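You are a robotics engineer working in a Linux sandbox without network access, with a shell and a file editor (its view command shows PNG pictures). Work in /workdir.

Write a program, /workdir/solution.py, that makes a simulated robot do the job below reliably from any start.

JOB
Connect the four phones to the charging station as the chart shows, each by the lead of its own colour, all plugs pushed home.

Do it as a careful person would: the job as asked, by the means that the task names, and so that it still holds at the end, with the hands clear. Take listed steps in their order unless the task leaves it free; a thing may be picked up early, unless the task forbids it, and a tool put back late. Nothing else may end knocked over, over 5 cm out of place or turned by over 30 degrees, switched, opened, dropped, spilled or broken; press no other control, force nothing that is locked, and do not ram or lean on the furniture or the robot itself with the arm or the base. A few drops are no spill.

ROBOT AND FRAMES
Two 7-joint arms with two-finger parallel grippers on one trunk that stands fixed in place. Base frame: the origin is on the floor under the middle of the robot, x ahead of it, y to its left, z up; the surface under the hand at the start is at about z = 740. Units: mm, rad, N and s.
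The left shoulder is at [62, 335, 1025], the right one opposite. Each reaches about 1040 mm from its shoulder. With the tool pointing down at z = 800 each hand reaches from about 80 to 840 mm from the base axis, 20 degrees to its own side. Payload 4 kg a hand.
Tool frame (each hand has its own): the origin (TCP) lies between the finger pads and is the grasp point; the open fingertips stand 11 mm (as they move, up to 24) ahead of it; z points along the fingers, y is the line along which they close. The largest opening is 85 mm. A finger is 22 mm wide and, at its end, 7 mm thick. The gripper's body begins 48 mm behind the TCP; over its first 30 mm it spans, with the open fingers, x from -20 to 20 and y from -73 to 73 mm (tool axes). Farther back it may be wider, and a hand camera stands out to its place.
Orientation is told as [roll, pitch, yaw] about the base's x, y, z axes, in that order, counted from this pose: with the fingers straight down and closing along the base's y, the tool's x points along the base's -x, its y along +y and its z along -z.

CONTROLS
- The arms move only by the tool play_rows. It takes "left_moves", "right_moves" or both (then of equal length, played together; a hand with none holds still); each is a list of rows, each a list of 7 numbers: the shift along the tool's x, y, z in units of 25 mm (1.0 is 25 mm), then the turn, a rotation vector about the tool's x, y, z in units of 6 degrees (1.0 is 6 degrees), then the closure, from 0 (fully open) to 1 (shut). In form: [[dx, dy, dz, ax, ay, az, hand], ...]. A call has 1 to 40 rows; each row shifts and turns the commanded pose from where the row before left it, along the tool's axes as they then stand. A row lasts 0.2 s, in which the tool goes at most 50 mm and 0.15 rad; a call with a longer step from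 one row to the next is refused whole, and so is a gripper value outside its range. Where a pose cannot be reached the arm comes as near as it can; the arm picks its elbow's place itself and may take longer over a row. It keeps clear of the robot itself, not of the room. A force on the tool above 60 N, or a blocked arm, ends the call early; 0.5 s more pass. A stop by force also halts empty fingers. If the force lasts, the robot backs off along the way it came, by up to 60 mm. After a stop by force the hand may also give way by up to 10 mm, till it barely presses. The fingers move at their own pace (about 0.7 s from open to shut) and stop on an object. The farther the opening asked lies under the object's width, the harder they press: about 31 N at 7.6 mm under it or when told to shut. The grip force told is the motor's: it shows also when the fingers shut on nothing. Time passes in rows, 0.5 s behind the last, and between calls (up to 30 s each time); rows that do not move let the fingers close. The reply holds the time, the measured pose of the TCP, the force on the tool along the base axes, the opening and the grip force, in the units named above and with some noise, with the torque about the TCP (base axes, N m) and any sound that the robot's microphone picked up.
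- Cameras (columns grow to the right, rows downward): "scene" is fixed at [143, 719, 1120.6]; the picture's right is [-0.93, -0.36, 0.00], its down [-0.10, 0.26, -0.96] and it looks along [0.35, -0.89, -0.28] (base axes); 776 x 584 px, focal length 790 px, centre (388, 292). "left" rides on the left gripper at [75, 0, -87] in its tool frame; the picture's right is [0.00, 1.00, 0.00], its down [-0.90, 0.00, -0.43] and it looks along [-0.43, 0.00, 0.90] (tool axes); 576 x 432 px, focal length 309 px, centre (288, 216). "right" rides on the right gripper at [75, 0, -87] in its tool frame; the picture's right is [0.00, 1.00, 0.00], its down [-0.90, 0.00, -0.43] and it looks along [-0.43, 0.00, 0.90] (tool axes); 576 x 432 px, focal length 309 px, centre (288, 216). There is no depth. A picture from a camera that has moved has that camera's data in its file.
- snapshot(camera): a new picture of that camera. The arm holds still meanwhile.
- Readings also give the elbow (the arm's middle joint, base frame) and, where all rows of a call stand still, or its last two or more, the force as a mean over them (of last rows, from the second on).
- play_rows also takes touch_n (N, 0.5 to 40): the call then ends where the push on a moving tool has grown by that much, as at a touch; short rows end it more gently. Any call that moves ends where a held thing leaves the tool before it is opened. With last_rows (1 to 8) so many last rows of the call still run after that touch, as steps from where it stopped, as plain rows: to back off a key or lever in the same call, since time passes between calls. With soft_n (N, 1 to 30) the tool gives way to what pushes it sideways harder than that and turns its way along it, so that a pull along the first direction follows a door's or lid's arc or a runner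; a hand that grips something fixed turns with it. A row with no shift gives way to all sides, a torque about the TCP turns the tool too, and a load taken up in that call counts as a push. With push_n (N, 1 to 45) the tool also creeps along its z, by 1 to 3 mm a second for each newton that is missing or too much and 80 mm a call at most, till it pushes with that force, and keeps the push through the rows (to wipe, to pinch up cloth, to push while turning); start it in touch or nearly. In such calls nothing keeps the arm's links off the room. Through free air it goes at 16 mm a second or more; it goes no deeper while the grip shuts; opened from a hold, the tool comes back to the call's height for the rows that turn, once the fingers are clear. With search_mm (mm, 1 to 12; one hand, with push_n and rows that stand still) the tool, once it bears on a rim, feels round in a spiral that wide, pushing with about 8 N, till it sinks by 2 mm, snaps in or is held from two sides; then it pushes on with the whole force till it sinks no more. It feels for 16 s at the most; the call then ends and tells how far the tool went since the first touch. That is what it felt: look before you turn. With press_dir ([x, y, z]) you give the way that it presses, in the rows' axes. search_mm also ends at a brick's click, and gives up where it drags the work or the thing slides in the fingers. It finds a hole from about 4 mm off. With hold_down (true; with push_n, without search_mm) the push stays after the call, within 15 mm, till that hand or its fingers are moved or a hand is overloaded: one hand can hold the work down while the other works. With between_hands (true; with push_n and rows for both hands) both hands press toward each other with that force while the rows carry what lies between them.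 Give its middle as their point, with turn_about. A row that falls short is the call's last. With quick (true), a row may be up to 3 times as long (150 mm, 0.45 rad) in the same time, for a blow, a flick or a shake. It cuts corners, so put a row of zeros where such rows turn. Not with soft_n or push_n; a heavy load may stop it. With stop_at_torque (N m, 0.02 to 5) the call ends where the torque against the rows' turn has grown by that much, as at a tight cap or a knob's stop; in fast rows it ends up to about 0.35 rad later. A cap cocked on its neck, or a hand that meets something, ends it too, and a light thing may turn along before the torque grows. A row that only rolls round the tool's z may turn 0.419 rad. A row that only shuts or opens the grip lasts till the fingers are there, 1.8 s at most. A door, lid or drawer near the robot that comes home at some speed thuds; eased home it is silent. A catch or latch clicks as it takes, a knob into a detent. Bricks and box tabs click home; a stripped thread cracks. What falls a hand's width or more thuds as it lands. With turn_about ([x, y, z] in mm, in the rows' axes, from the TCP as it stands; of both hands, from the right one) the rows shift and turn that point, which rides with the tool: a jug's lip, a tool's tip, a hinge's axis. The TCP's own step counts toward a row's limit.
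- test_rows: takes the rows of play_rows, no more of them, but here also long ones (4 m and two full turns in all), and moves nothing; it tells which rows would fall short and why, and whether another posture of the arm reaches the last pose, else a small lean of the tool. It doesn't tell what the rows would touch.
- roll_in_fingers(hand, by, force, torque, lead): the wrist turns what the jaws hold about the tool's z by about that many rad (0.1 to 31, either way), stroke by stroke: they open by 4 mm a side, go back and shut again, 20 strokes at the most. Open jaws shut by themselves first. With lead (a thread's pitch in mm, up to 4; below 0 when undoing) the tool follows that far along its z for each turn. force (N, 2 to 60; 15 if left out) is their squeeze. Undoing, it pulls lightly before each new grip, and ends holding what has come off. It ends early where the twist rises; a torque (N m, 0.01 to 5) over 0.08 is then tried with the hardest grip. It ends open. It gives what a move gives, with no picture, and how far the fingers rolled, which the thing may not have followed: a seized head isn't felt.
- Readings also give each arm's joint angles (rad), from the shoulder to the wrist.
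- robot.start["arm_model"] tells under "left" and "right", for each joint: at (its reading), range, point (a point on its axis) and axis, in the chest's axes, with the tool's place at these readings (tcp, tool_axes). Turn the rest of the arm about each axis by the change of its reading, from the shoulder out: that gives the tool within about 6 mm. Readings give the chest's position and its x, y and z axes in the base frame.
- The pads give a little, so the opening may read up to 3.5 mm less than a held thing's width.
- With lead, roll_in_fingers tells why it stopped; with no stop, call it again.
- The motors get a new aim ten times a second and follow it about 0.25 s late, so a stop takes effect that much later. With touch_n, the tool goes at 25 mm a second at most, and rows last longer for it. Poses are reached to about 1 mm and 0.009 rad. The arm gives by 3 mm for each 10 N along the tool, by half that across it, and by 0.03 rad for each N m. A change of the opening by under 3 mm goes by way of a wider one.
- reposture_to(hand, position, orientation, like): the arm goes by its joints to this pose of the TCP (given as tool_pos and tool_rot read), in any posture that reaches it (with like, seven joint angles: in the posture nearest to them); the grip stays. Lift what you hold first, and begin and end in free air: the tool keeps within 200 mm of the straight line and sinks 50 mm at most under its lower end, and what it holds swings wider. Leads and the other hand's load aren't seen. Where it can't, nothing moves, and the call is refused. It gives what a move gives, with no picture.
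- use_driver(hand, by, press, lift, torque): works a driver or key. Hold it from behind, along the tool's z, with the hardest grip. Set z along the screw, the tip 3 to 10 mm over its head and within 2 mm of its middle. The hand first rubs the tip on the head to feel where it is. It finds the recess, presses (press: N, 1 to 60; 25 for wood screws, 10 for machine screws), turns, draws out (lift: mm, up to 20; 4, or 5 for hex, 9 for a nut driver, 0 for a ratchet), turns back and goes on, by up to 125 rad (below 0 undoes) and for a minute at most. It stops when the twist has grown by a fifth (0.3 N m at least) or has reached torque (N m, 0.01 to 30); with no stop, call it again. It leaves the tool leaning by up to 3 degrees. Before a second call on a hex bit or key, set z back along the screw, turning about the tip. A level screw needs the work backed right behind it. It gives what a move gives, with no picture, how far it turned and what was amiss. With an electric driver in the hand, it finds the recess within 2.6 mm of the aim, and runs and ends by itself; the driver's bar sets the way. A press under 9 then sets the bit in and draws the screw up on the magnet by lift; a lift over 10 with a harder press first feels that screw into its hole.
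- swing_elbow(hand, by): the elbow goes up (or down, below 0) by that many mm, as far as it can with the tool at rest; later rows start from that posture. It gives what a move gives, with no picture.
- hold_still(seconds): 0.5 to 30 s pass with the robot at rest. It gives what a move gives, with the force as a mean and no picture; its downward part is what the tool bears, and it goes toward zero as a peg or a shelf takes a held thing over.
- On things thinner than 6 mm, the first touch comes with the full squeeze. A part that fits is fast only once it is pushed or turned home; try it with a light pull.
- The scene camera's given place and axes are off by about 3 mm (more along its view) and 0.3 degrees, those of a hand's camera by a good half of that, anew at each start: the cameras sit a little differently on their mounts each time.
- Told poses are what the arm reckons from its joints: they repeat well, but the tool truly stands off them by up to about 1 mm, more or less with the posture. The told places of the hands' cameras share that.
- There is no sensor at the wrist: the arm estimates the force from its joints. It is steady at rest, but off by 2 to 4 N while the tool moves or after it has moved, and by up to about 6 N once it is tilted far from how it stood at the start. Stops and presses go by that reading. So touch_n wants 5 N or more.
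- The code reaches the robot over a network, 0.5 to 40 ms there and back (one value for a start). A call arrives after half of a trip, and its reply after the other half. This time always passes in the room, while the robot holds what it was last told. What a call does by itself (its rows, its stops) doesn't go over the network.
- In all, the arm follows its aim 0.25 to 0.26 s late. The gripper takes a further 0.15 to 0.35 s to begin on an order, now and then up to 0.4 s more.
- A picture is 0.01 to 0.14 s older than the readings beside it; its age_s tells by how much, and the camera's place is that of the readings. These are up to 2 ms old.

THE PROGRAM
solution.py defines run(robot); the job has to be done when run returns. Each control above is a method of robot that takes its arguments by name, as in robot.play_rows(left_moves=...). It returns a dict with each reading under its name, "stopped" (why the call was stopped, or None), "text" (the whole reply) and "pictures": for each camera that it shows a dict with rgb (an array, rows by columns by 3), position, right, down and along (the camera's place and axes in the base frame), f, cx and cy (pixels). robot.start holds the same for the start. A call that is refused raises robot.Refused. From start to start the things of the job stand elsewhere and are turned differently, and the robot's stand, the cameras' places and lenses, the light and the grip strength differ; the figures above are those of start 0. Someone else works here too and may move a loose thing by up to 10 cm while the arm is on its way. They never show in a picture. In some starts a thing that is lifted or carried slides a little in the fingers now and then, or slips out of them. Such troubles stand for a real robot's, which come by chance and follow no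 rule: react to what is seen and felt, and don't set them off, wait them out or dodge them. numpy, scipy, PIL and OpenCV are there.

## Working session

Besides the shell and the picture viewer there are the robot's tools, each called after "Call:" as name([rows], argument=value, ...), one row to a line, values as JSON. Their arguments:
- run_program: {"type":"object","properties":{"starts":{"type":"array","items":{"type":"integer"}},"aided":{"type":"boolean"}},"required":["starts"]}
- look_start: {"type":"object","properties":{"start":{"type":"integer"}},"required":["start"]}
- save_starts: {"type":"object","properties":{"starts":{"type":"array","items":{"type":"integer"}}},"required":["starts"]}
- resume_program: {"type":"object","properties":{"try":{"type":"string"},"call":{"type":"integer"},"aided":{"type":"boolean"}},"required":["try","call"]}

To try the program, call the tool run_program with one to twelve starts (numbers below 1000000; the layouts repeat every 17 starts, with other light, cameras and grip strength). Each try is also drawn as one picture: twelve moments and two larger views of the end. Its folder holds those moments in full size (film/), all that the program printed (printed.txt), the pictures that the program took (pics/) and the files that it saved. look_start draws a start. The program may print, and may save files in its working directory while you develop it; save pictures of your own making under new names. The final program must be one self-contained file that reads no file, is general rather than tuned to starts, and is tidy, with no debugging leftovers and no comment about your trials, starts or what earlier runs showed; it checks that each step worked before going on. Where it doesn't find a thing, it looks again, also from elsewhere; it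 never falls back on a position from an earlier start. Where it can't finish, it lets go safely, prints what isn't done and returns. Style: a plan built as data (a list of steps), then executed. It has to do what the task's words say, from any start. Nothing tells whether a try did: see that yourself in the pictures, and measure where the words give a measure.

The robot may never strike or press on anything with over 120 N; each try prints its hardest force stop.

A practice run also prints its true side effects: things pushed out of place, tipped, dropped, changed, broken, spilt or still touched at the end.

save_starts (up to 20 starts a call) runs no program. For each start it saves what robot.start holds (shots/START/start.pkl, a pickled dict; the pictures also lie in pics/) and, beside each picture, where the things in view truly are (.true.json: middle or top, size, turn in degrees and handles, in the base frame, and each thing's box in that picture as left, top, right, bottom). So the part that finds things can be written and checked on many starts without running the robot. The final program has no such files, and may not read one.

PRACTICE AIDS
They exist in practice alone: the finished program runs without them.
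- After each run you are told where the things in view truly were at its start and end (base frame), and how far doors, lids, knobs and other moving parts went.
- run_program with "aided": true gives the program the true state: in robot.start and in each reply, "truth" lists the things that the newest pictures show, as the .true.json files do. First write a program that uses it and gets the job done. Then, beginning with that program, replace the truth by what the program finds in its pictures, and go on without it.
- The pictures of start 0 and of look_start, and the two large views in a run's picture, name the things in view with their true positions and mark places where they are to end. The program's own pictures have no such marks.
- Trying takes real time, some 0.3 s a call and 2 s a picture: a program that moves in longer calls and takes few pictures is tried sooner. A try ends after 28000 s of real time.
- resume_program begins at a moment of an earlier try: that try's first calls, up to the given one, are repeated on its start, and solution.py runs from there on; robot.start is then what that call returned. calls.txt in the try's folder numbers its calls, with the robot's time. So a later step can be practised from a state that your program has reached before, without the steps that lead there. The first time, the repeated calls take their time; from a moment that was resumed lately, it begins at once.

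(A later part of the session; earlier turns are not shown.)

View /workdir/v/m_scene0.png

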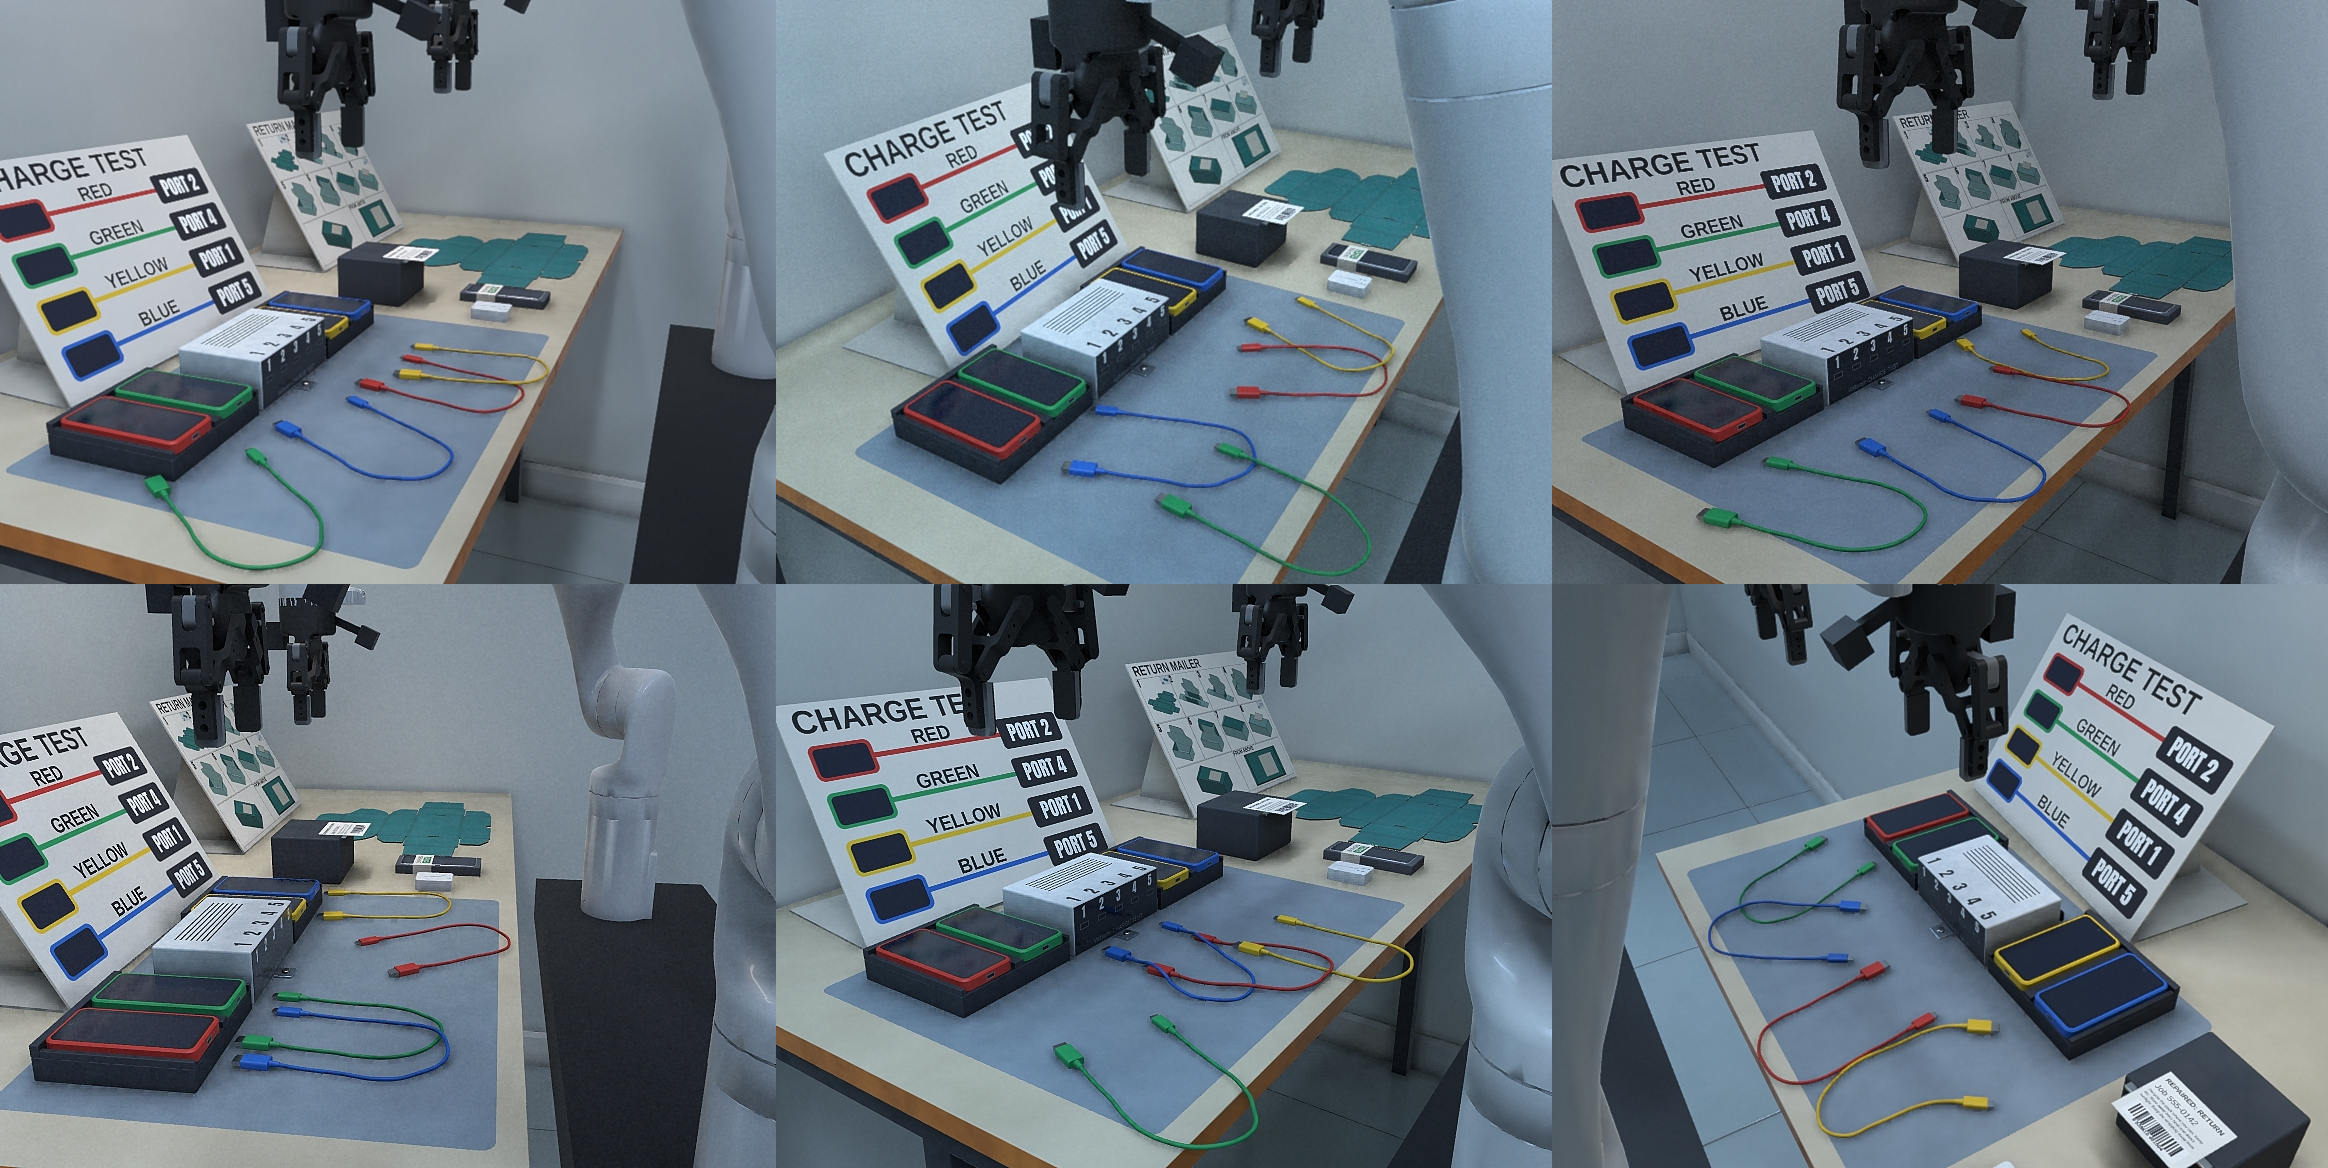

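View /workdir/v/m_scene1.png

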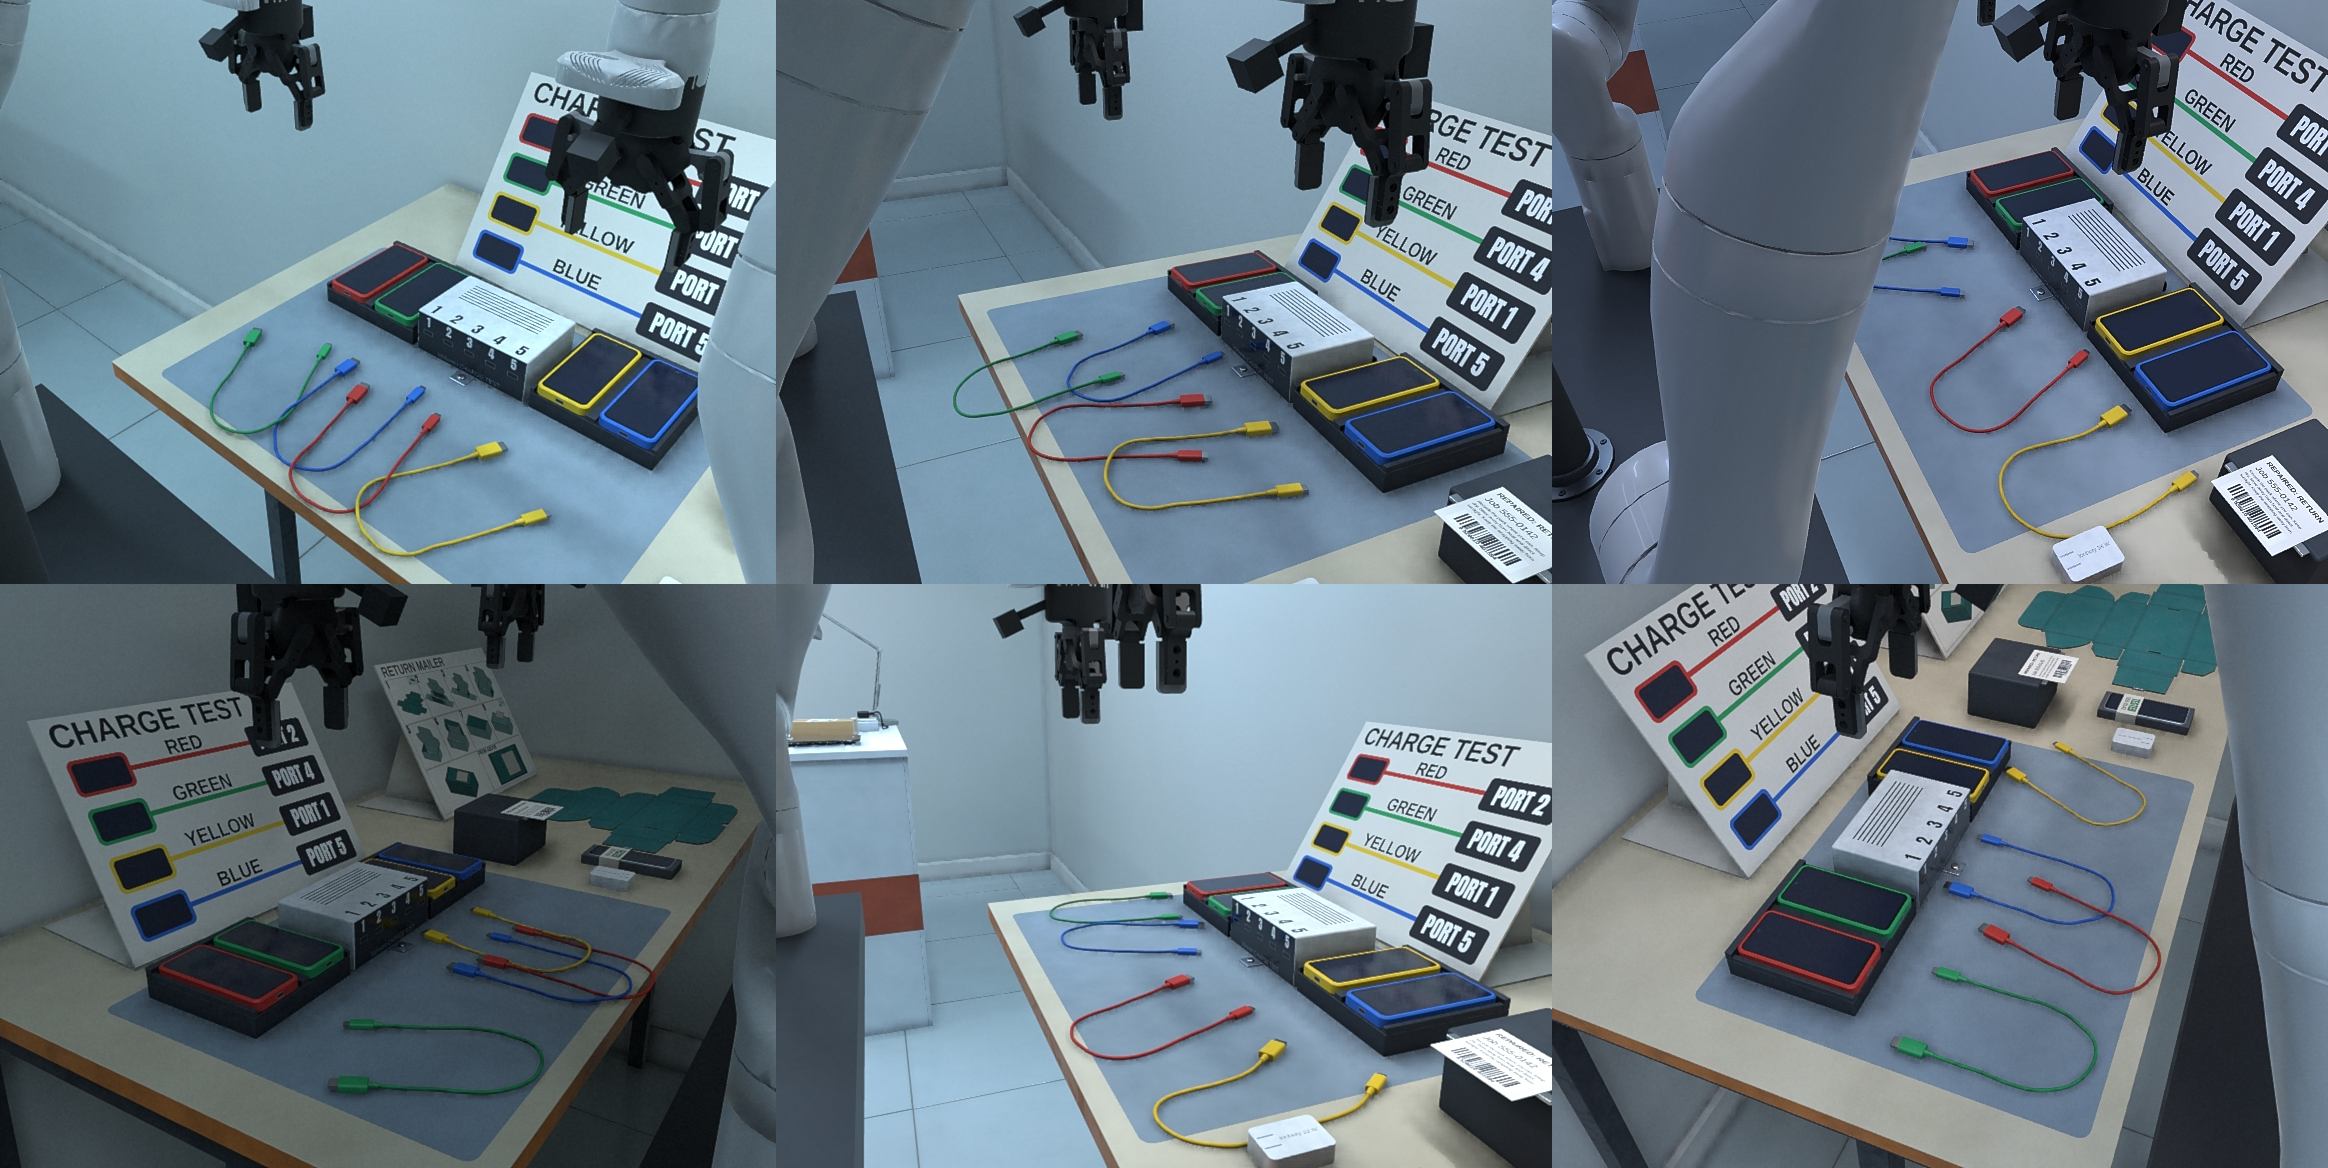

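View /workdir/v/m_scene2.png

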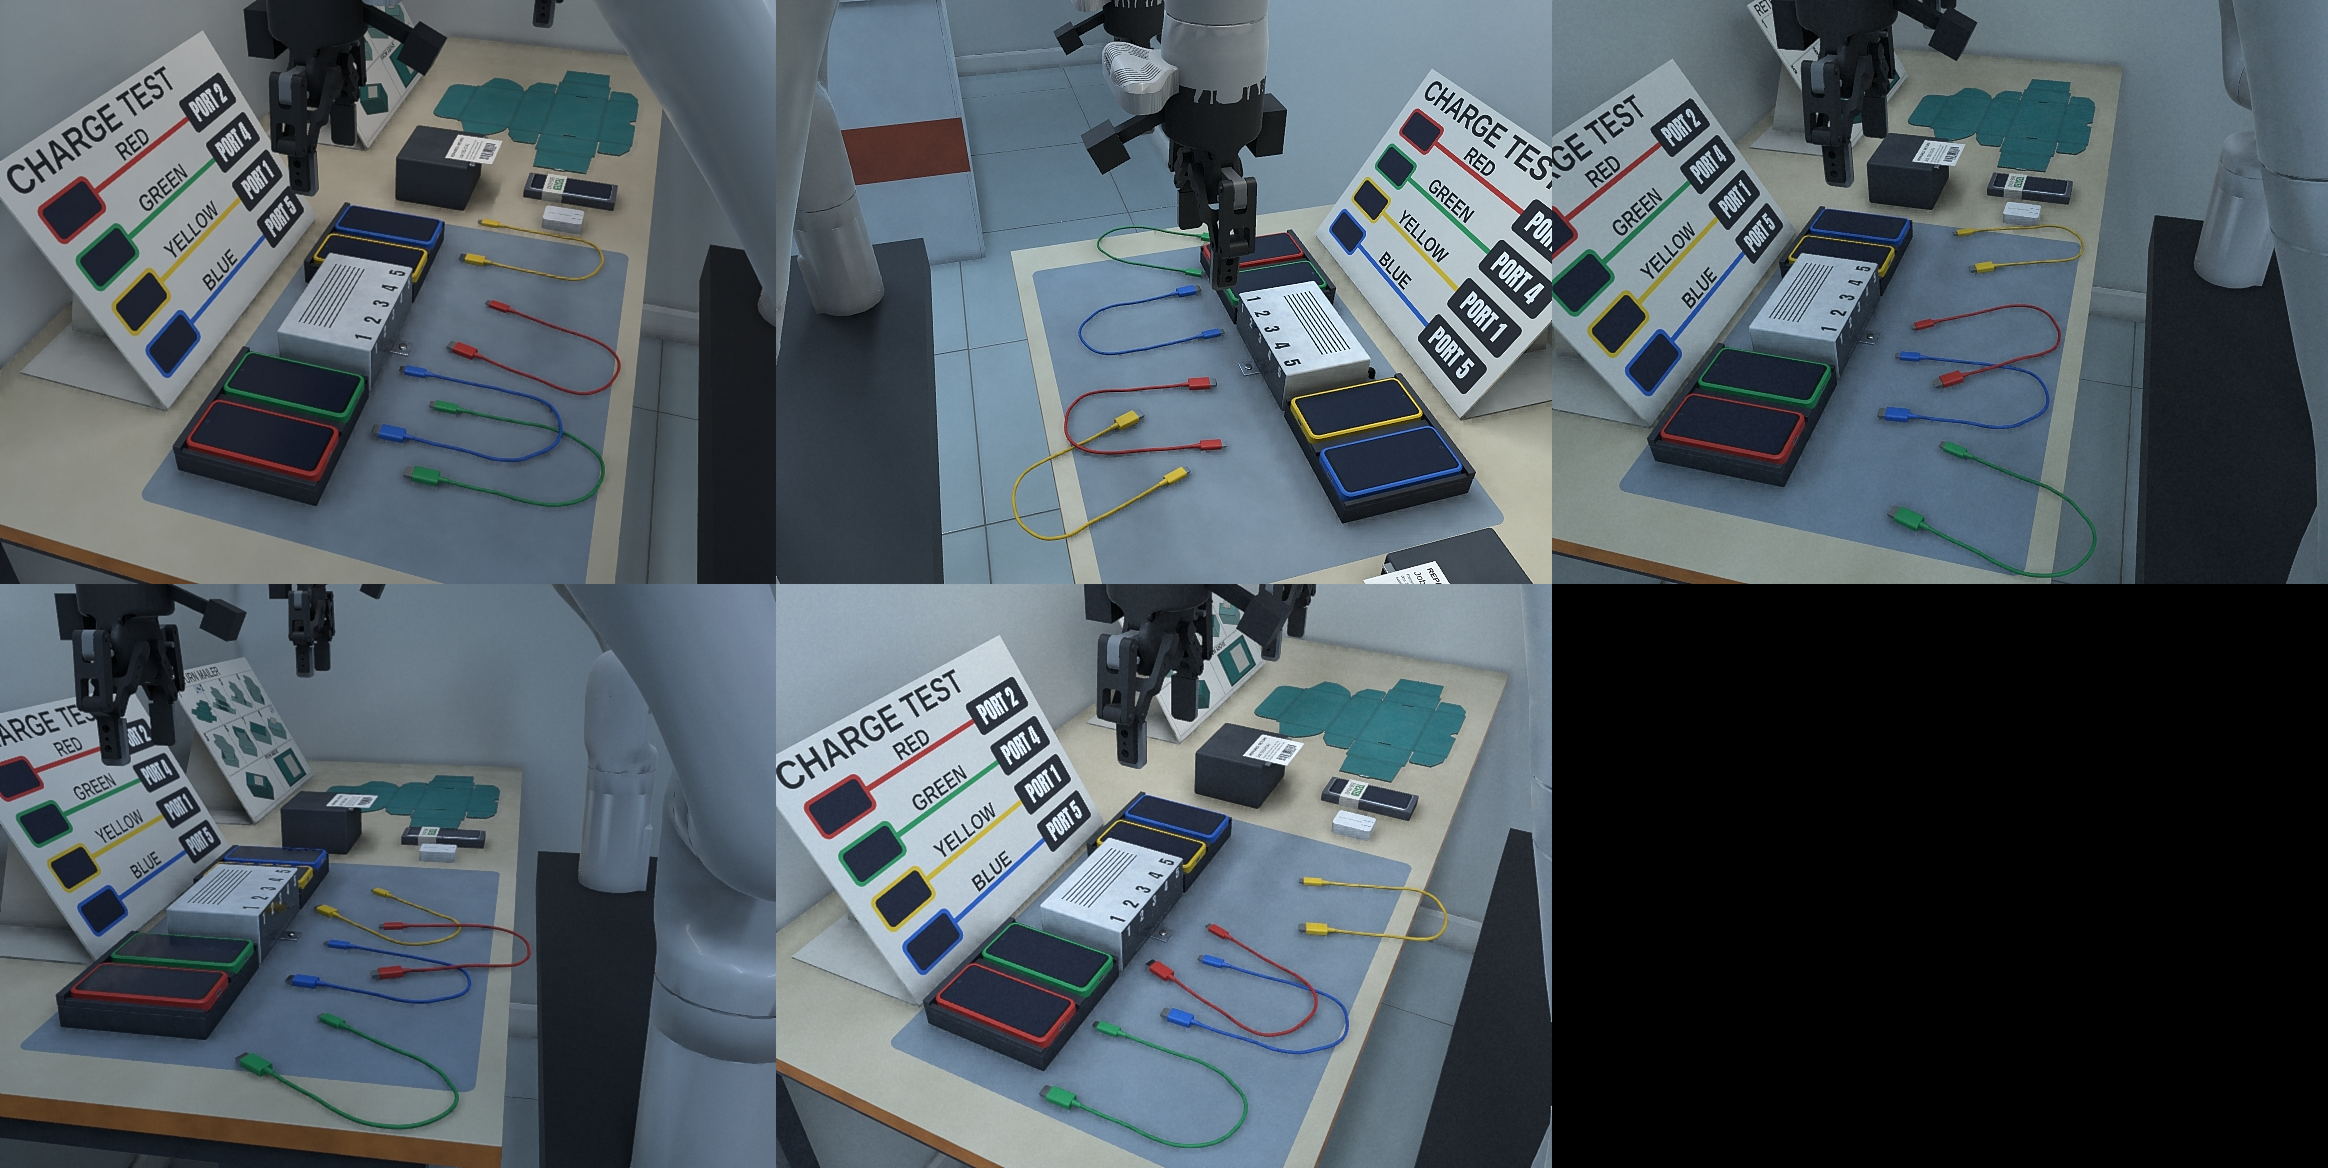

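```bash
cd /workdir; python3 -c "
import json,pickle
for i in range(17):
    T={}
    for c in ['scene','left','right']:
        for t in json.load(open(f'shots/{i}/pics/000_{c}.true.json'))['things']: T[t['name']]=t
    d=pickle.load(open(f'shots/{i}/start.pkl','rb'))
    print(i,d['left_tool_pos'],d['right_tool_pos'],d['chest position'], d['left_tool_rot'])
    print('   ',' | '.join(f\"{n.replace(' cased phone','').replace(' plug','')} {[int(x) for x in t['centre']]} {t.get('yaw'):.0f}\" for n,t in T.items() if 'phone' in n or 'plug' in n))
    if i==0: print(list(T))
"
```

```text
0 [453.3, 77.6, 1052.8] [455.4, -296.4, 1089.8] [-0.0, -0.1, 1024.8] [0.0, 0.0, 0.0]
    wide red [491, -90, 744] -99 | slim red [473, -188, 743] -99 | wide green [584, 196, 744] -123 | slim green [529, 113, 743] -124 | wide yellow [459, -136, 744] -81 | slim yellow [474, -235, 743] -81 | wide blue [528, 50, 744] -114 | slim blue [486, -41, 743] -114 | green [646, 63, 771] -90 | red [646, 143, 771] -90
['red lead', 'wide red plug', 'slim red plug', 'green lead', 'wide green plug', 'slim green plug', 'yellow lead', 'wide yellow plug', 'slim yellow plug', 'blue lead', 'wide blue plug', 'slim blue plug', 'return label', 'green cased phone', 'red cased phone', 'slim charger']
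1 [427.3, 170.6, 1060.2] [422.8, -180.7, 1095.2] [0.1, 0.2, 1025.0] [0.0, 0.0, 0.002]
    wide red [385, -32, 744] -60 | slim red [424, -124, 744] -58 | wide green [364, 170, 744] -94 | slim green [355, 71, 744] -94 | wide yellow [442, -184, 744] -107 | slim yellow [409, -278, 743] -108 | wide blue [471, 175, 744] -69 | slim blue [506, 81, 743] -69 | red [596, 193, 771] -90 | green [596, 113, 771] -90 | yellow [596, -143, 771] -90 | blue [596, -223, 771] -90
2 [434.4, 151.0, 1062.5] [410.7, -207.2, 1091.2] [0.1, -0.1, 1024.9] [0.0, 0.0, 0.002]
    wide red [497, -33, 744] -80 | slim red [514, -132, 743] -80 | wide green [553, 289, 744] -75 | slim green [579, 192, 743] -75 | wide yellow [601, -177, 744] -121 | slim yellow [549, -263, 743] -121 | wide blue [523, 114, 744] -99 | slim blue [508, 16, 743] -99 | green [696, 113, 771] -90 | red [696, 193, 771] -90
3 [440.2, 134.3, 1049.0] [488.7, -332.8, 1010.1] [0.1, -0.1, 1024.8] [0.0, -0.004, 0.002]
    wide red [329, -84, 744] -55 | slim red [386, -166, 743] -55 | wide green [451, 97, 744] -93 | slim green [445, -2, 743] -93 | wide yellow [451, -249, 744] -81 | slim yellow [466, -348, 743] -81 | wide blue [442, 131, 744] -93 | slim blue [436, 32, 743] -93 | blue [546, -273, 771] -90 | yellow [546, -193, 771] -90
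4 [459.6, 290.2, 1044.2] [504.5, -202.5, 1020.2] [0.0, -0.1, 1024.6] [0.0, -0.002, 0.002]
    wide red [477, 96, 744] -87 | slim red [481, -4, 743] -87 | wide green [448, 278, 744] -112 | slim green [410, 185, 743] -112 | wide yellow [423, -8, 744] -89 | slim yellow [425, -108, 743] -89 | wide blue [540, 88, 744] -94 | slim blue [533, -12, 744] -94 | blue [646, -173, 771] -90 | yellow [646, -93, 771] -90
5 [419.0, 188.9, 1067.8] [432.0, -157.7, 1088.8] [0.0, 0.0, 1025.0] [0.0, 0.0, 0.003]
    wide red [410, -39, 744] -83 | slim red [422, -138, 743] -83 | wide green [455, 244, 744] -68 | slim green [492, 152, 743] -69 | wide yellow [472, -179, 744] -125 | slim yellow [414, -261, 743] -125 | wide blue [438, 81, 745] -122 | slim blue [383, 0, 743] -121 | red [596, 193, 771] -90 | green [596, 113, 771] -90 | yellow [596, -143, 771] -90 | blue [596, -223, 771] -90
6 [499.4, 378.4, 1016.0] [445.7, -114.7, 1046.4] [-0.1, 0.0, 1024.7] [-0.002, 0.0, 0.002]
    wide red [407, 160, 744] -78 | slim red [426, 62, 744] -80 | wide green [397, 341, 744] -62 | slim green [439, 250, 743] -66 | wide yellow [434, -16, 744] -117 | slim yellow [387, -104, 743] -119 | wide blue [434, 204, 745] -87 | slim blue [453, 107, 743] -84 | red [596, 293, 771] -90 | green [596, 213, 771] -90 | blue [596, -123, 771] -90
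7 [476.6, 261.2, 1022.1] [505.5, -199.4, 1042.7] [-0.1, -0.0, 1024.9] [0.0, 0.0, -0.002]
    wide red [483, -2, 744] -108 | slim red [437, -90, 743] -116 | wide green [400, 196, 744] -77 | slim green [416, 83, 744] -82 | wide yellow [522, -78, 744] -104 | slim yellow [499, -175, 743] -104 | wide blue [519, 172, 744] -72 | slim blue [545, 76, 743] -75 | red [646, 243, 771] -90 | blue [646, -173, 771] -90 | green [646, 163, 771] -90
8 [540.5, 317.3, 1004.6] [444.2, -119.0, 1076.4] [0.1, 0.0, 1024.8] [0.0, 0.0, 0.0]
    wide red [461, 10, 744] -68 | slim red [499, -82, 743] -68 | wide green [396, 281, 744] -86 | slim green [403, 182, 743] -86 | wide yellow [490, -172, 744] -79 | slim yellow [508, -270, 743] -79 | wide blue [462, 165, 744] -121 | slim blue [411, 79, 743] -121 | red [596, 243, 771] -90 | green [596, 163, 771] -90 | yellow [596, -93, 771] -90 | blue [596, -173, 771] -90
9 [490.9, 232.5, 1038.7] [501.9, -208.6, 1058.7] [0.0, 0.1, 1024.8] [-0.003, 0.004, 0.0]
    wide red [404, 16, 744] -87 | slim red [409, -84, 743] -92 | wide green [406, 297, 744] -60 | slim green [455, 210, 743] -60 | wide yellow [494, -7, 744] -98 | slim yellow [479, -106, 743] -98 | wide blue [423, 52, 744] -89 | slim blue [426, -48, 743] -89 | red [596, 243, 771] -90 | green [596, 163, 771] -90 | blue [596, -173, 771] -90
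10 [443.4, 123.1, 1039.1] [417.5, -192.9, 1086.2] [-0.1, -0.0, 1024.9] [-0.002, 0.0, 0.002]
    wide red [509, -41, 744] -71 | slim red [542, -135, 743] -71 | wide green [604, 268, 744] -102 | slim green [583, 171, 743] -102 | wide yellow [533, -217, 744] -55 | slim yellow [590, -299, 743] -55 | wide blue [597, 130, 744] -115 | slim blue [555, 39, 743] -115 | green [696, 113, 771] -90 | red [696, 193, 771] -90
11 [452.8, 80.1, 1093.6] [410.8, -355.7, 1084.9] [-0.2, 0.1, 1024.8] [0.0, -0.002, 0.0]
    wide red [383, -28, 744] -103 | slim red [359, -126, 744] -103 | wide green [409, 146, 744] -89 | slim green [410, 46, 743] -89 | wide yellow [457, -323, 744] -116 | slim yellow [414, -413, 743] -116 | wide blue [445, -79, 744] -91 | slim blue [443, -179, 743] -91 | red [546, 93, 771] -90 | green [546, 13, 771] -90 | blue [546, -323, 771] -90
12 [543.3, 24.8, 1058.5] [415.5, -350.7, 1085.5] [-0.0, 0.1, 1024.9] [-0.002, 0.0, 0.003]
    wide red [445, -131, 744] -103 | slim red [422, -228, 743] -103 | wide green [439, 67, 744] -88 | slim green [443, -33, 743] -88 | wide yellow [475, -320, 744] -91 | slim yellow [474, -420, 743] -91 | wide blue [488, 22, 744] -88 | slim blue [490, -77, 743] -88 | green [596, 13, 771] -90 | red [596, 93, 771] -90
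13 [475.3, 263.4, 1009.4] [441.7, -128.2, 1060.0] [-0.0, 0.1, 1024.9] [0.0, 0.0, 0.0]
    wide red [497, 22, 744] -100 | slim red [479, -77, 743] -100 | wide green [613, 336, 744] -122 | slim green [560, 252, 743] -122 | wide yellow [395, -13, 744] -71 | slim yellow [427, -107, 743] -71 | wide blue [536, 211, 744] -87 | slim blue [541, 111, 743] -87 | red [646, 243, 771] -90 | green [646, 163, 771] -90 | yellow [646, -93, 771] -90
14 [452.0, 86.3, 1085.7] [489.1, -349.3, 1074.9] [0.1, 0.2, 1024.9] [0.0, 0.0, 0.002]
    wide red [398, -9, 745] -55 | slim red [455, -103, 743] -55 | wide green [393, 190, 744] -104 | slim green [368, 93, 743] -104 | wide yellow [405, -249, 744] -62 | slim yellow [453, -337, 743] -62 | wide blue [445, 60, 744] -83 | slim blue [456, -40, 743] -83 | blue [596, -273, 771] -90 | green [596, 63, 771] -90
15 [516.9, 168.1, 1018.9] [475.8, -262.2, 1047.7] [0.0, -0.0, 1025.0] [0.001, 0.0, 0.002]
    wide red [330, 21, 745] -71 | slim red [348, -111, 744] -79 | wide green [417, 217, 744] -120 | slim green [367, 131, 743] -120 | wide yellow [441, -148, 744] -126 | slim yellow [382, -229, 743] -126 | wide blue [417, 55, 744] -97 | slim blue [403, -46, 743] -98 | red [546, 143, 771] -90 | green [546, 63, 771] -90 | blue [546, -273, 771] -90 | yellow [546, -193, 771] -90
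16 [437.3, 142.0, 1102.3] [474.1, -266.6, 1039.4] [-0.0, -0.1, 1024.7] [-0.002, -0.002, -0.002]
    wide red [488, 47, 744] -107 | slim red [457, -49, 743] -106 | wide green [494, 254, 744] -88 | slim green [497, 154, 743] -88 | wide yellow [351, -105, 744] -70 | slim yellow [385, -199, 743] -70 | wide blue [436, 105, 744] -87 | slim blue [440, 5, 743] -87 | blue [596, -223, 771] -90 | yellow [596, -143, 771] -90
```

```bash
mkdir -p /workdir/dev; cd /workdir; cat > dev/base0.py <<'EOF'
import numpy as np, cv2, pickle, time
from scipy.spatial.transform import Rotation as Rot
R0=np.diag([-1.,1.,-1.])
def rpy2R(rpy): return Rot.from_euler('xyz',rpy).as_matrix()@R0
class B:
    def __init__(s,robot):
        s.r=robot; s.last=robot.start; s.grip={'left':0.,'right':0.}; s.n=0
    def pose(s,h): return np.array(s.last[h+'_tool_pos'],float), rpy2R(s.last[h+'_tool_rot'])
    def rows(s,h,p,R,g=None,step=40,ast=0.13):
        p0,Ra=s.pose(h); p=np.array(p,float)
        if g is not None: s.grip[h]=g
        rv=Rot.from_matrix(Ra.T@R).as_rotvec()
        n=int(max(1,np.ceil(np.linalg.norm(p-p0)/step),np.ceil(np.linalg.norm(rv)/ast)))
        out=[]
        for i in range(n):
            Ri=Ra@Rot.from_rotvec(rv*i/n).as_matrix()
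            out.append([*map(float,Ri.T@(p-p0)/n/25),*map(float,np.degrees(rv)/n/6),s.grip[h]])
        return out
    def play(s,h,rows,**k):
        t=time.time()
        s.last=s.r.play_rows(**{h+'_moves':rows},**k)
        L=s.last
        print('t',L['t'],h,L[h+'_tool_pos'],L[h+'_tool_rot'],'F',L[h+'_force'],'w',L[h+'_width'],L[h+'_finger_force'],'stop',L['stopped'],list(L.get('pictures',{})),'%.1fs'%(time.time()-t))
        return L
    def go(s,h,p,rpy=(0,0,0),g=None,step=40,**k):
        return s.play(h,s.rows(h,p,rpy2R(rpy),g,step),**k)
    def setgrip(s,h,g):
        s.grip[h]=g
        return s.play(h,[[0,0,0,0,0,0,g]])
    def snap(s,c,name=None):
        t=time.time()
        L=s.r.snapshot(camera=c); s.last=L; s.n+=1
        pickle.dump(L,open('s%02d_%s.pkl'%(s.n,name or c),'wb'))
        print('snap',s.n,name,'%.1fs'%(time.time()-t))
        return L['pictures'][c]
EOF
cat > dev/e1.py <<'EOF'
def run(robot):
    b=B(robot)
    L=b.go('right',[400,-400,1090])
    print(L['text']); print(L.keys())
    b.go('left',[480,-65,900]); b.snap('left')
    b.go('left',[545,-65,800]); b.snap('left')
    b.go('left',[540,-65,820],(0,-0.6,0)); b.snap('left')
    b.go('left',[540,100,820],(0,-0.6,0)); b.snap('left')
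    b.go('left',[545,63,795]); b.snap('left')
    b.go('left',[540,50,790],(0,0,0)); b.snap('left')
    b.go('left',[500,-140,790],(0,0,0)); b.snap('left')
    for g in (0.5,0.6,0.7,0.8,0.9,1.0):
        b.setgrip('left',g)
        if g in (0.6,0.8,1.0): b.snap('left'); b.snap('scene')
    b.go('left',[560,-65,1000],(0,-0.6,0),g=0); b.snap('left')
    print(b.last['text']); print(b.last.get('truth'))
EOF
cat dev/base0.py dev/e1.py > solution.py
```

```text
(no output)
```

Call:
run_program(starts=[0], aided=true)

```text
start 0: the program crashed; ended at 4 s after 3 calls; force stops 0; side effects: none; picture: runs/002_start0/film.png
truly, at the start (base frame, mm): red lead middle [375.0, -122.0, 742.0]; wide red plug middle [491.0, -90.0, 744.0], turned -99.0 degrees; slim red plug middle [473.0, -188.0, 743.0], turned -99.0 degrees; green lead middle [466.0, 214.0, 742.0]; wide green plug middle [584.0, 196.0, 744.0], turned -123.0 degrees; slim green plug middle [529.0, 113.0, 743.0], turned -124.0 degrees; yellow lead middle [360.0, -202.0, 743.0]; wide yellow plug middle [459.0, -136.0, 744.0], turned -81.0 degrees; slim yellow plug middle [474.0, -235.0, 743.0], turned -81.0 degrees; blue lead middle [409.0, 49.0, 742.0]; wide blue plug middle [528.0, 50.0, 744.0], turned -114.0 degrees; slim blue plug middle [486.0, -41.0, 743.0], turned -114.0 degrees; return label middle [568.0, -455.0, 815.0], turned -90.0 degrees; green cased phone middle [646.0, 63.0, 771.0], turned -90.0 degrees; red cased phone middle [646.0, 143.0, 771.0], turned -90.0 degrees; slim charger middle [420.0, -405.0, 748.0], turned 0.0 degrees
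truly, at the end (base frame, mm): red lead middle [375.0, -122.0, 742.0]; wide red plug middle [491.0, -90.0, 744.0], turned -99.0 degrees; slim red plug middle [473.0, -188.0, 743.0], turned -99.0 degrees; green lead middle [466.0, 214.0, 742.0]; wide green plug middle [584.0, 196.0, 744.0], turned -123.0 degrees; slim green plug middle [529.0, 113.0, 743.0], turned -124.0 degrees; yellow lead middle [360.0, -202.0, 743.0]; wide yellow plug middle [459.0, -136.0, 744.0], turned -81.0 degrees; slim yellow plug middle [474.0, -235.0, 743.0], turned -81.0 degrees; blue lead middle [409.0, 49.0, 742.0]; wide blue plug middle [528.0, 50.0, 744.0], turned -114.0 degrees; slim blue plug middle [486.0, -41.0, 743.0], turned -114.0 degrees; green cased phone middle [646.0, 63.0, 771.0], turned -90.0 degrees; yellow cased phone middle [646.0, -193.0, 771.0], turned -90.0 degrees; red cased phone middle [646.0, 143.0, 771.0], turned -90.0 degrees; blue cased phone middle [646.0, -273.0, 771.0], turned -90.0 degrees
t 1.2 right [399.2, -399.4, 1090.7] [0.004, -0.003, 0.004] F [0.6, 0.2, -1.0] w 85.3 0.1 stop None [] 0.9s
t: 1.2
left_tool_pos: [453.1, 77.4, 1052.7]
left_tool_rot: [0.0, 0.0, 0.002]
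left_force: [1.0, -1.3, 2.3]
left_wrist_torque: [0.19, 0.18, 0.01]
left_width: 85.3
left_finger_force: 0.0
left_joint angles: [0.358, 0.407, -0.326, 1.347, 0.129, 1.408, 2.461]
left_elbow: [216.0, 277.9, 1411.8]
right_tool_pos: [399.2, -399.4, 1090.7]
right_tool_rot: [0.004, -0.003, 0.004]
right_force: [0.6, 0.2, -1.0]
right_wrist_torque: [-0.11, -0.04, 0.01]
right_width: 85.3
right_finger_force: 0.1
right_joint angles: [-1.264, 0.506, -1.635, 1.602, 0.503, 1.569, 2.765]
right_elbow: [108.0, -521.8, 1396.0]
right joints allow a turn about the tool's z of: [6.283, -0.873]
chest position: [-0.0, -0.1, 1024.8]
chest axes: [[1.0, 0.0, 0.0], [0.0, 1.0, 0.0], [0.0, 0.0, 1.0]]
dict_keys(['stopped', 'text', 't', 'left_tool_pos', 'left_tool_rot', 'left_force', 'left_wrist_torque', 'left_width', 'left_finger_force', 'left_joint angles', 'left_elbow', 'right_tool_pos', 'right_tool_rot', 'right_force', 'right_wrist_torque', 'right_width', 'right_finger_force', 'right_joint angles', 'right_elbow', "right joints allow a turn about the tool's z of", 'chest position', 'chest axes', 'truth', 'pictures'])
t 3.6 left [480.6, -64.5, 900.5] [0.0, 0.0, 0.002] F [0.5, -1.0, -0.7] w 85.3 0.1 stop None [] 1.7s
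snap 1 None 0.5s
Traceback (most recent call last):
  File "solution.py", line 41, in run
    b.go('left',[545,-65,800]); b.snap('left')
    ~~~~^^^^^^^^^^^^^^^^^^^^^^
  File "solution.py", line 26, in go
    return s.play(h,s.rows(h,p,rpy2R(rpy),g,step),**k)
                    ~~~~~~^^^^^^^^^^^^^^^^^^^^^^^
  File "solution.py", line 10, in rows
    p0,Ra=s.pose(h); p=np.array(p,float)
          ~~~~~~^^^
  File "solution.py", line 8, in pose
    def pose(s,h): return np.array(s.last[h+'_tool_pos'],float), rpy2R(s.last[h+'_tool_rot'])
                                   ~~~~~~^^^^^^^^^^^^^^^
KeyError: 'left_tool_pos'
```

```bash
cd /workdir; python3 - <<'EOF'
s=open('dev/base0.py').read()
s=s.replace("L=s.r.snapshot(camera=c); s.last=L; s.n+=1","L=s.r.snapshot(camera=c); s.n+=1\n        if s.n==1: print(L.keys(), L['text'])\n        L={**s.last,**L}")
open('dev/base0.py','w').write(s)
EOF
sed -i "s/; print(b.last.get('truth'))//; /print(L\['text'\]); print(L.keys())/d" dev/e1.py
cat dev/base0.py dev/e1.py > solution.py; ls -R runs/002_start0 | head -30
```

```text
runs/002_start0:
calls.txt
film
film.png
pics
printed.txt
s01_left.pkl
solution.py

runs/002_start0/film:
00_0s.png
01_0s.png
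02_0s.png
03_0s.png
04_0s.png
05_0s.png
06_4s.png
07_4s.png
08_4s.png
09_4s.png
10_4s.png
11_4s.png

runs/002_start0/pics:
000_left.json
000_left.png
000_right.json
000_right.png
000_scene.json
000_scene.png
```

Call:
run_program(starts=[0], aided=true)

```text
start 0: the program ran to its end; ended at 25 s after 29 calls; force stops 0; side effects: none; picture: runs/003_start0/film.png
truly, at the start (base frame, mm): red lead middle [375.0, -122.0, 742.0]; wide red plug middle [491.0, -90.0, 744.0], turned -99.0 degrees; slim red plug middle [473.0, -188.0, 743.0], turned -99.0 degrees; green lead middle [466.0, 214.0, 742.0]; wide green plug middle [584.0, 196.0, 744.0], turned -123.0 degrees; slim green plug middle [529.0, 113.0, 743.0], turned -124.0 degrees; yellow lead middle [360.0, -202.0, 743.0]; wide yellow plug middle [459.0, -136.0, 744.0], turned -81.0 degrees; slim yellow plug middle [474.0, -235.0, 743.0], turned -81.0 degrees; blue lead middle [409.0, 49.0, 742.0]; wide blue plug middle [528.0, 50.0, 744.0], turned -114.0 degrees; slim blue plug middle [486.0, -41.0, 743.0], turned -114.0 degrees; return label middle [568.0, -455.0, 815.0], turned -90.0 degrees; green cased phone middle [646.0, 63.0, 771.0], turned -90.0 degrees; red cased phone middle [646.0, 143.0, 771.0], turned -90.0 degrees; slim charger middle [420.0, -405.0, 748.0], turned 0.0 degrees
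truly, at the end (base frame, mm): red lead middle [375.0, -122.0, 742.0]; wide red plug middle [491.0, -90.0, 744.0], turned -99.0 degrees; slim red plug middle [473.0, -188.0, 743.0], turned -99.0 degrees; green lead middle [466.0, 214.0, 742.0]; wide green plug middle [584.0, 196.0, 744.0], turned -123.0 degrees; slim green plug middle [529.0, 113.0, 743.0], turned -124.0 degrees; yellow lead middle [360.0, -202.0, 743.0]; wide yellow plug middle [459.0, -136.0, 744.0], turned -81.0 degrees; slim yellow plug middle [474.0, -235.0, 743.0], turned -81.0 degrees; blue lead middle [409.0, 49.0, 742.0]; wide blue plug middle [528.0, 50.0, 744.0], turned -114.0 degrees; slim blue plug middle [486.0, -41.0, 743.0], turned -114.0 degrees; green cased phone middle [646.0, 63.0, 771.0], turned -90.0 degrees; yellow cased phone middle [646.0, -193.0, 771.0], turned -90.0 degrees; red cased phone middle [646.0, 143.0, 771.0], turned -90.0 degrees; blue cased phone middle [646.0, -273.0, 771.0], turned -90.0 degrees
5, 900.5] [0.0, 0.0, 0.002] F [0.5, -1.0, -0.7] w 85.3 0.1 stop None [] 1.8s
dict_keys(['stopped', 'text', 'taken', 'truth', 'pictures']) taken
snap 1 None 0.5s
t 5.5 left [544.1, -66.0, 799.9] [0.0, 0.0, 0.0] F [-0.4, -0.8, 1.2] w 85.3 0.2 stop None [] 1.2s
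snap 2 None 0.8s
t 7.2 left [539.2, -64.9, 820.3] [-0.004, -0.601, -0.005] F [0.9, -0.8, -0.3] w 85.3 0.1 stop None [] 1.3s
snap 3 None 0.5s
t 9.5 left [541.1, 99.4, 819.4] [-0.002, -0.602, 0.004] F [1.3, 0.2, 3.0] w 85.3 0.1 stop None [] 1.5s
snap 4 None 0.5s
t 12.1 left [544.8, 64.5, 794.3] [0.005, 0.005, -0.002] F [1.7, -1.5, 2.1] w 85.3 0.0 stop None [] 1.7s
snap 5 None 0.6s
t 12.8 left [540.9, 49.5, 790.3] [0.002, -0.004, 0.005] F [0.4, -0.1, 1.0] w 85.3 0.1 stop None [] 0.5s
snap 6 None 0.4s
t 15.2 left [499.2, -139.4, 791.1] [0.0, -0.002, -0.002] F [-0.3, -1.3, 1.0] w 85.3 0.1 stop None [] 1.0s
snap 7 None 0.5s
t 17.2 left [498.2, -139.7, 791.2] [0.0, -0.002, -0.002] F [-0.4, -0.9, 0.4] w 43.2 0.1 stop None [] 0.9s
t 18.4 left [498.2, -139.7, 791.3] [0.0, -0.002, -0.002] F [0.4, -1.3, 0.3] w 34.1 0.0 stop None [] 0.8s
snap 8 None 0.4s
snap 9 None 0.6s
t 19.6 left [498.1, -139.7, 791.2] [0.0, -0.002, -0.002] F [0.2, -1.4, 0.0] w 25.2 0.0 stop None [] 0.6s
t 20.7 left [498.1, -139.7, 791.2] [0.0, -0.002, -0.002] F [0.2, -1.3, 0.0] w 17.2 0.0 stop None [] 0.7s
snap 10 None 0.5s
snap 11 None 0.9s
t 21.9 left [498.1, -139.7, 791.2] [0.0, -0.002, -0.002] F [-0.1, -1.4, -0.3] w 8.3 0.1 stop None [] 0.6s
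t 23.0 left [498.1, -139.7, 791.3] [0.0, -0.002, -0.002] F [-0.1, -1.2, -0.4] w 0.0 22.7 stop None [] 0.7s
snap 12 None 0.6s
snap 13 None 1.0s
t 24.8 left [561.7, -63.8, 999.7] [0.0, -0.591, 0.002] F [-1.0, -1.9, 2.6] w 85.3 0.0 stop None [] 1.1s
snap 14 None 0.5s
t: 24.8
left_tool_pos: [561.7, -63.8, 999.7]
left_tool_rot: [0.0, -0.591, 0.002]
left_force: [-1.0, -1.9, 2.6]
left_wrist_torque: [0.21, 0.19, 0.4]
left_width: 85.3
left_finger_force: 0.0
left_joint angles: [0.777, 0.571, -0.159, 1.41, 0.712, 0.897, 1.864]
left_elbow: [225.0, 175.1, 1379.2]
right_tool_pos: [399.6, -399.7, 1090.3]
right_tool_rot: [0.0, 0.0, 0.001]
right_force: [-0.6, -0.8, -0.5]
right_wrist_torque: [0.07, -0.18, -0.03]
right_width: 85.3
right_finger_force: 0.0
right_joint angles: [-1.255, 0.506, -1.628, 1.6, 0.504, 1.574, 2.763]
right_elbow: [110.0, -522.0, 1395.8]
left joints allow a turn about the tool's z of: [1.396, -6.109]
chest position: [-0.0, -0.1, 1024.8]
chest axes: [[1.0, 0.0, 0.0], [0.0, 1.0, 0.0], [0.0, 0.0, 1.0]]
```

```bash
cd /workdir; ls runs/003_start0 runs/003_start0/pics; cat > dev/mont.py <<'EOF'
import sys,pickle,glob,numpy as np,cv2
from PIL import Image
def load(f):
    if f.endswith('.png'): return np.array(Image.open(f).convert('RGB'))
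    d=pickle.load(open(f,'rb'))
    if 'pictures' in d: return list(d['pictures'].values())[0]['rgb']
    return d['rgb']
def mont(ims,cols,out,sc=1,labels=None):
    ims=[cv2.resize(i,None,fx=sc,fy=sc,interpolation=cv2.INTER_CUBIC if sc>1 else cv2.INTER_AREA) for i in ims]
    h=max(i.shape[0] for i in ims); w=max(i.shape[1] for i in ims)
    M=np.zeros((h*((len(ims)+cols-1)//cols),w*cols,3),np.uint8)
    for k,i in enumerate(ims):
        i=i.copy()
        if labels: cv2.putText(i,labels[k],(3,14),0,0.45,(255,0,255),1)
        M[k//cols*h:k//cols*h+i.shape[0],k%cols*w:k%cols*w+i.shape[1]]=i
    Image.fromarray(M).save(out)
if __name__=='__main__':
    out,cols,sc=sys.argv[1],int(sys.argv[2]),float(sys.argv[3])
    fs=sys.argv[4:]
    mont([load(f) for f in fs],cols,out,sc,[f.split('/')[-1][:-4] for f in fs])
EOF
python3 dev/mont.py v/a.png 2 1.6 runs/003_start0/s0[1-6]*.pkl;python3 dev/mont.py v/b.png 2 1.4 runs/003_start0/s{07,10,12,14}*.pkl
```

```text
runs/003_start0:
calls.txt
film
film.png
pics
printed.txt
s01_left.pkl
s02_left.pkl
s03_left.pkl
s04_left.pkl
s05_left.pkl
s06_left.pkl
s07_left.pkl
s08_left.pkl
s09_scene.pkl
s10_left.pkl
s11_scene.pkl
s12_left.pkl
s13_scene.pkl
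s14_left.pkl
solution.py

runs/003_start0/pics:
000_left.json
000_left.png
000_right.json
000_right.png
000_scene.json
000_scene.png
003_left.json
003_left.png
006_left.json
006_left.png
008_left.json
008_left.png
010_left.json
010_left.png
013_left.json
013_left.png
015_left.json
015_left.png
017_left.json
017_left.png
021_left.json
021_left.png
022_scene.json
022_scene.png
025_left.json
025_left.png
026_scene.json
026_scene.png
029_left.json
029_left.png
030_scene.json
030_scene.png
032_left.json
032_left.png
```

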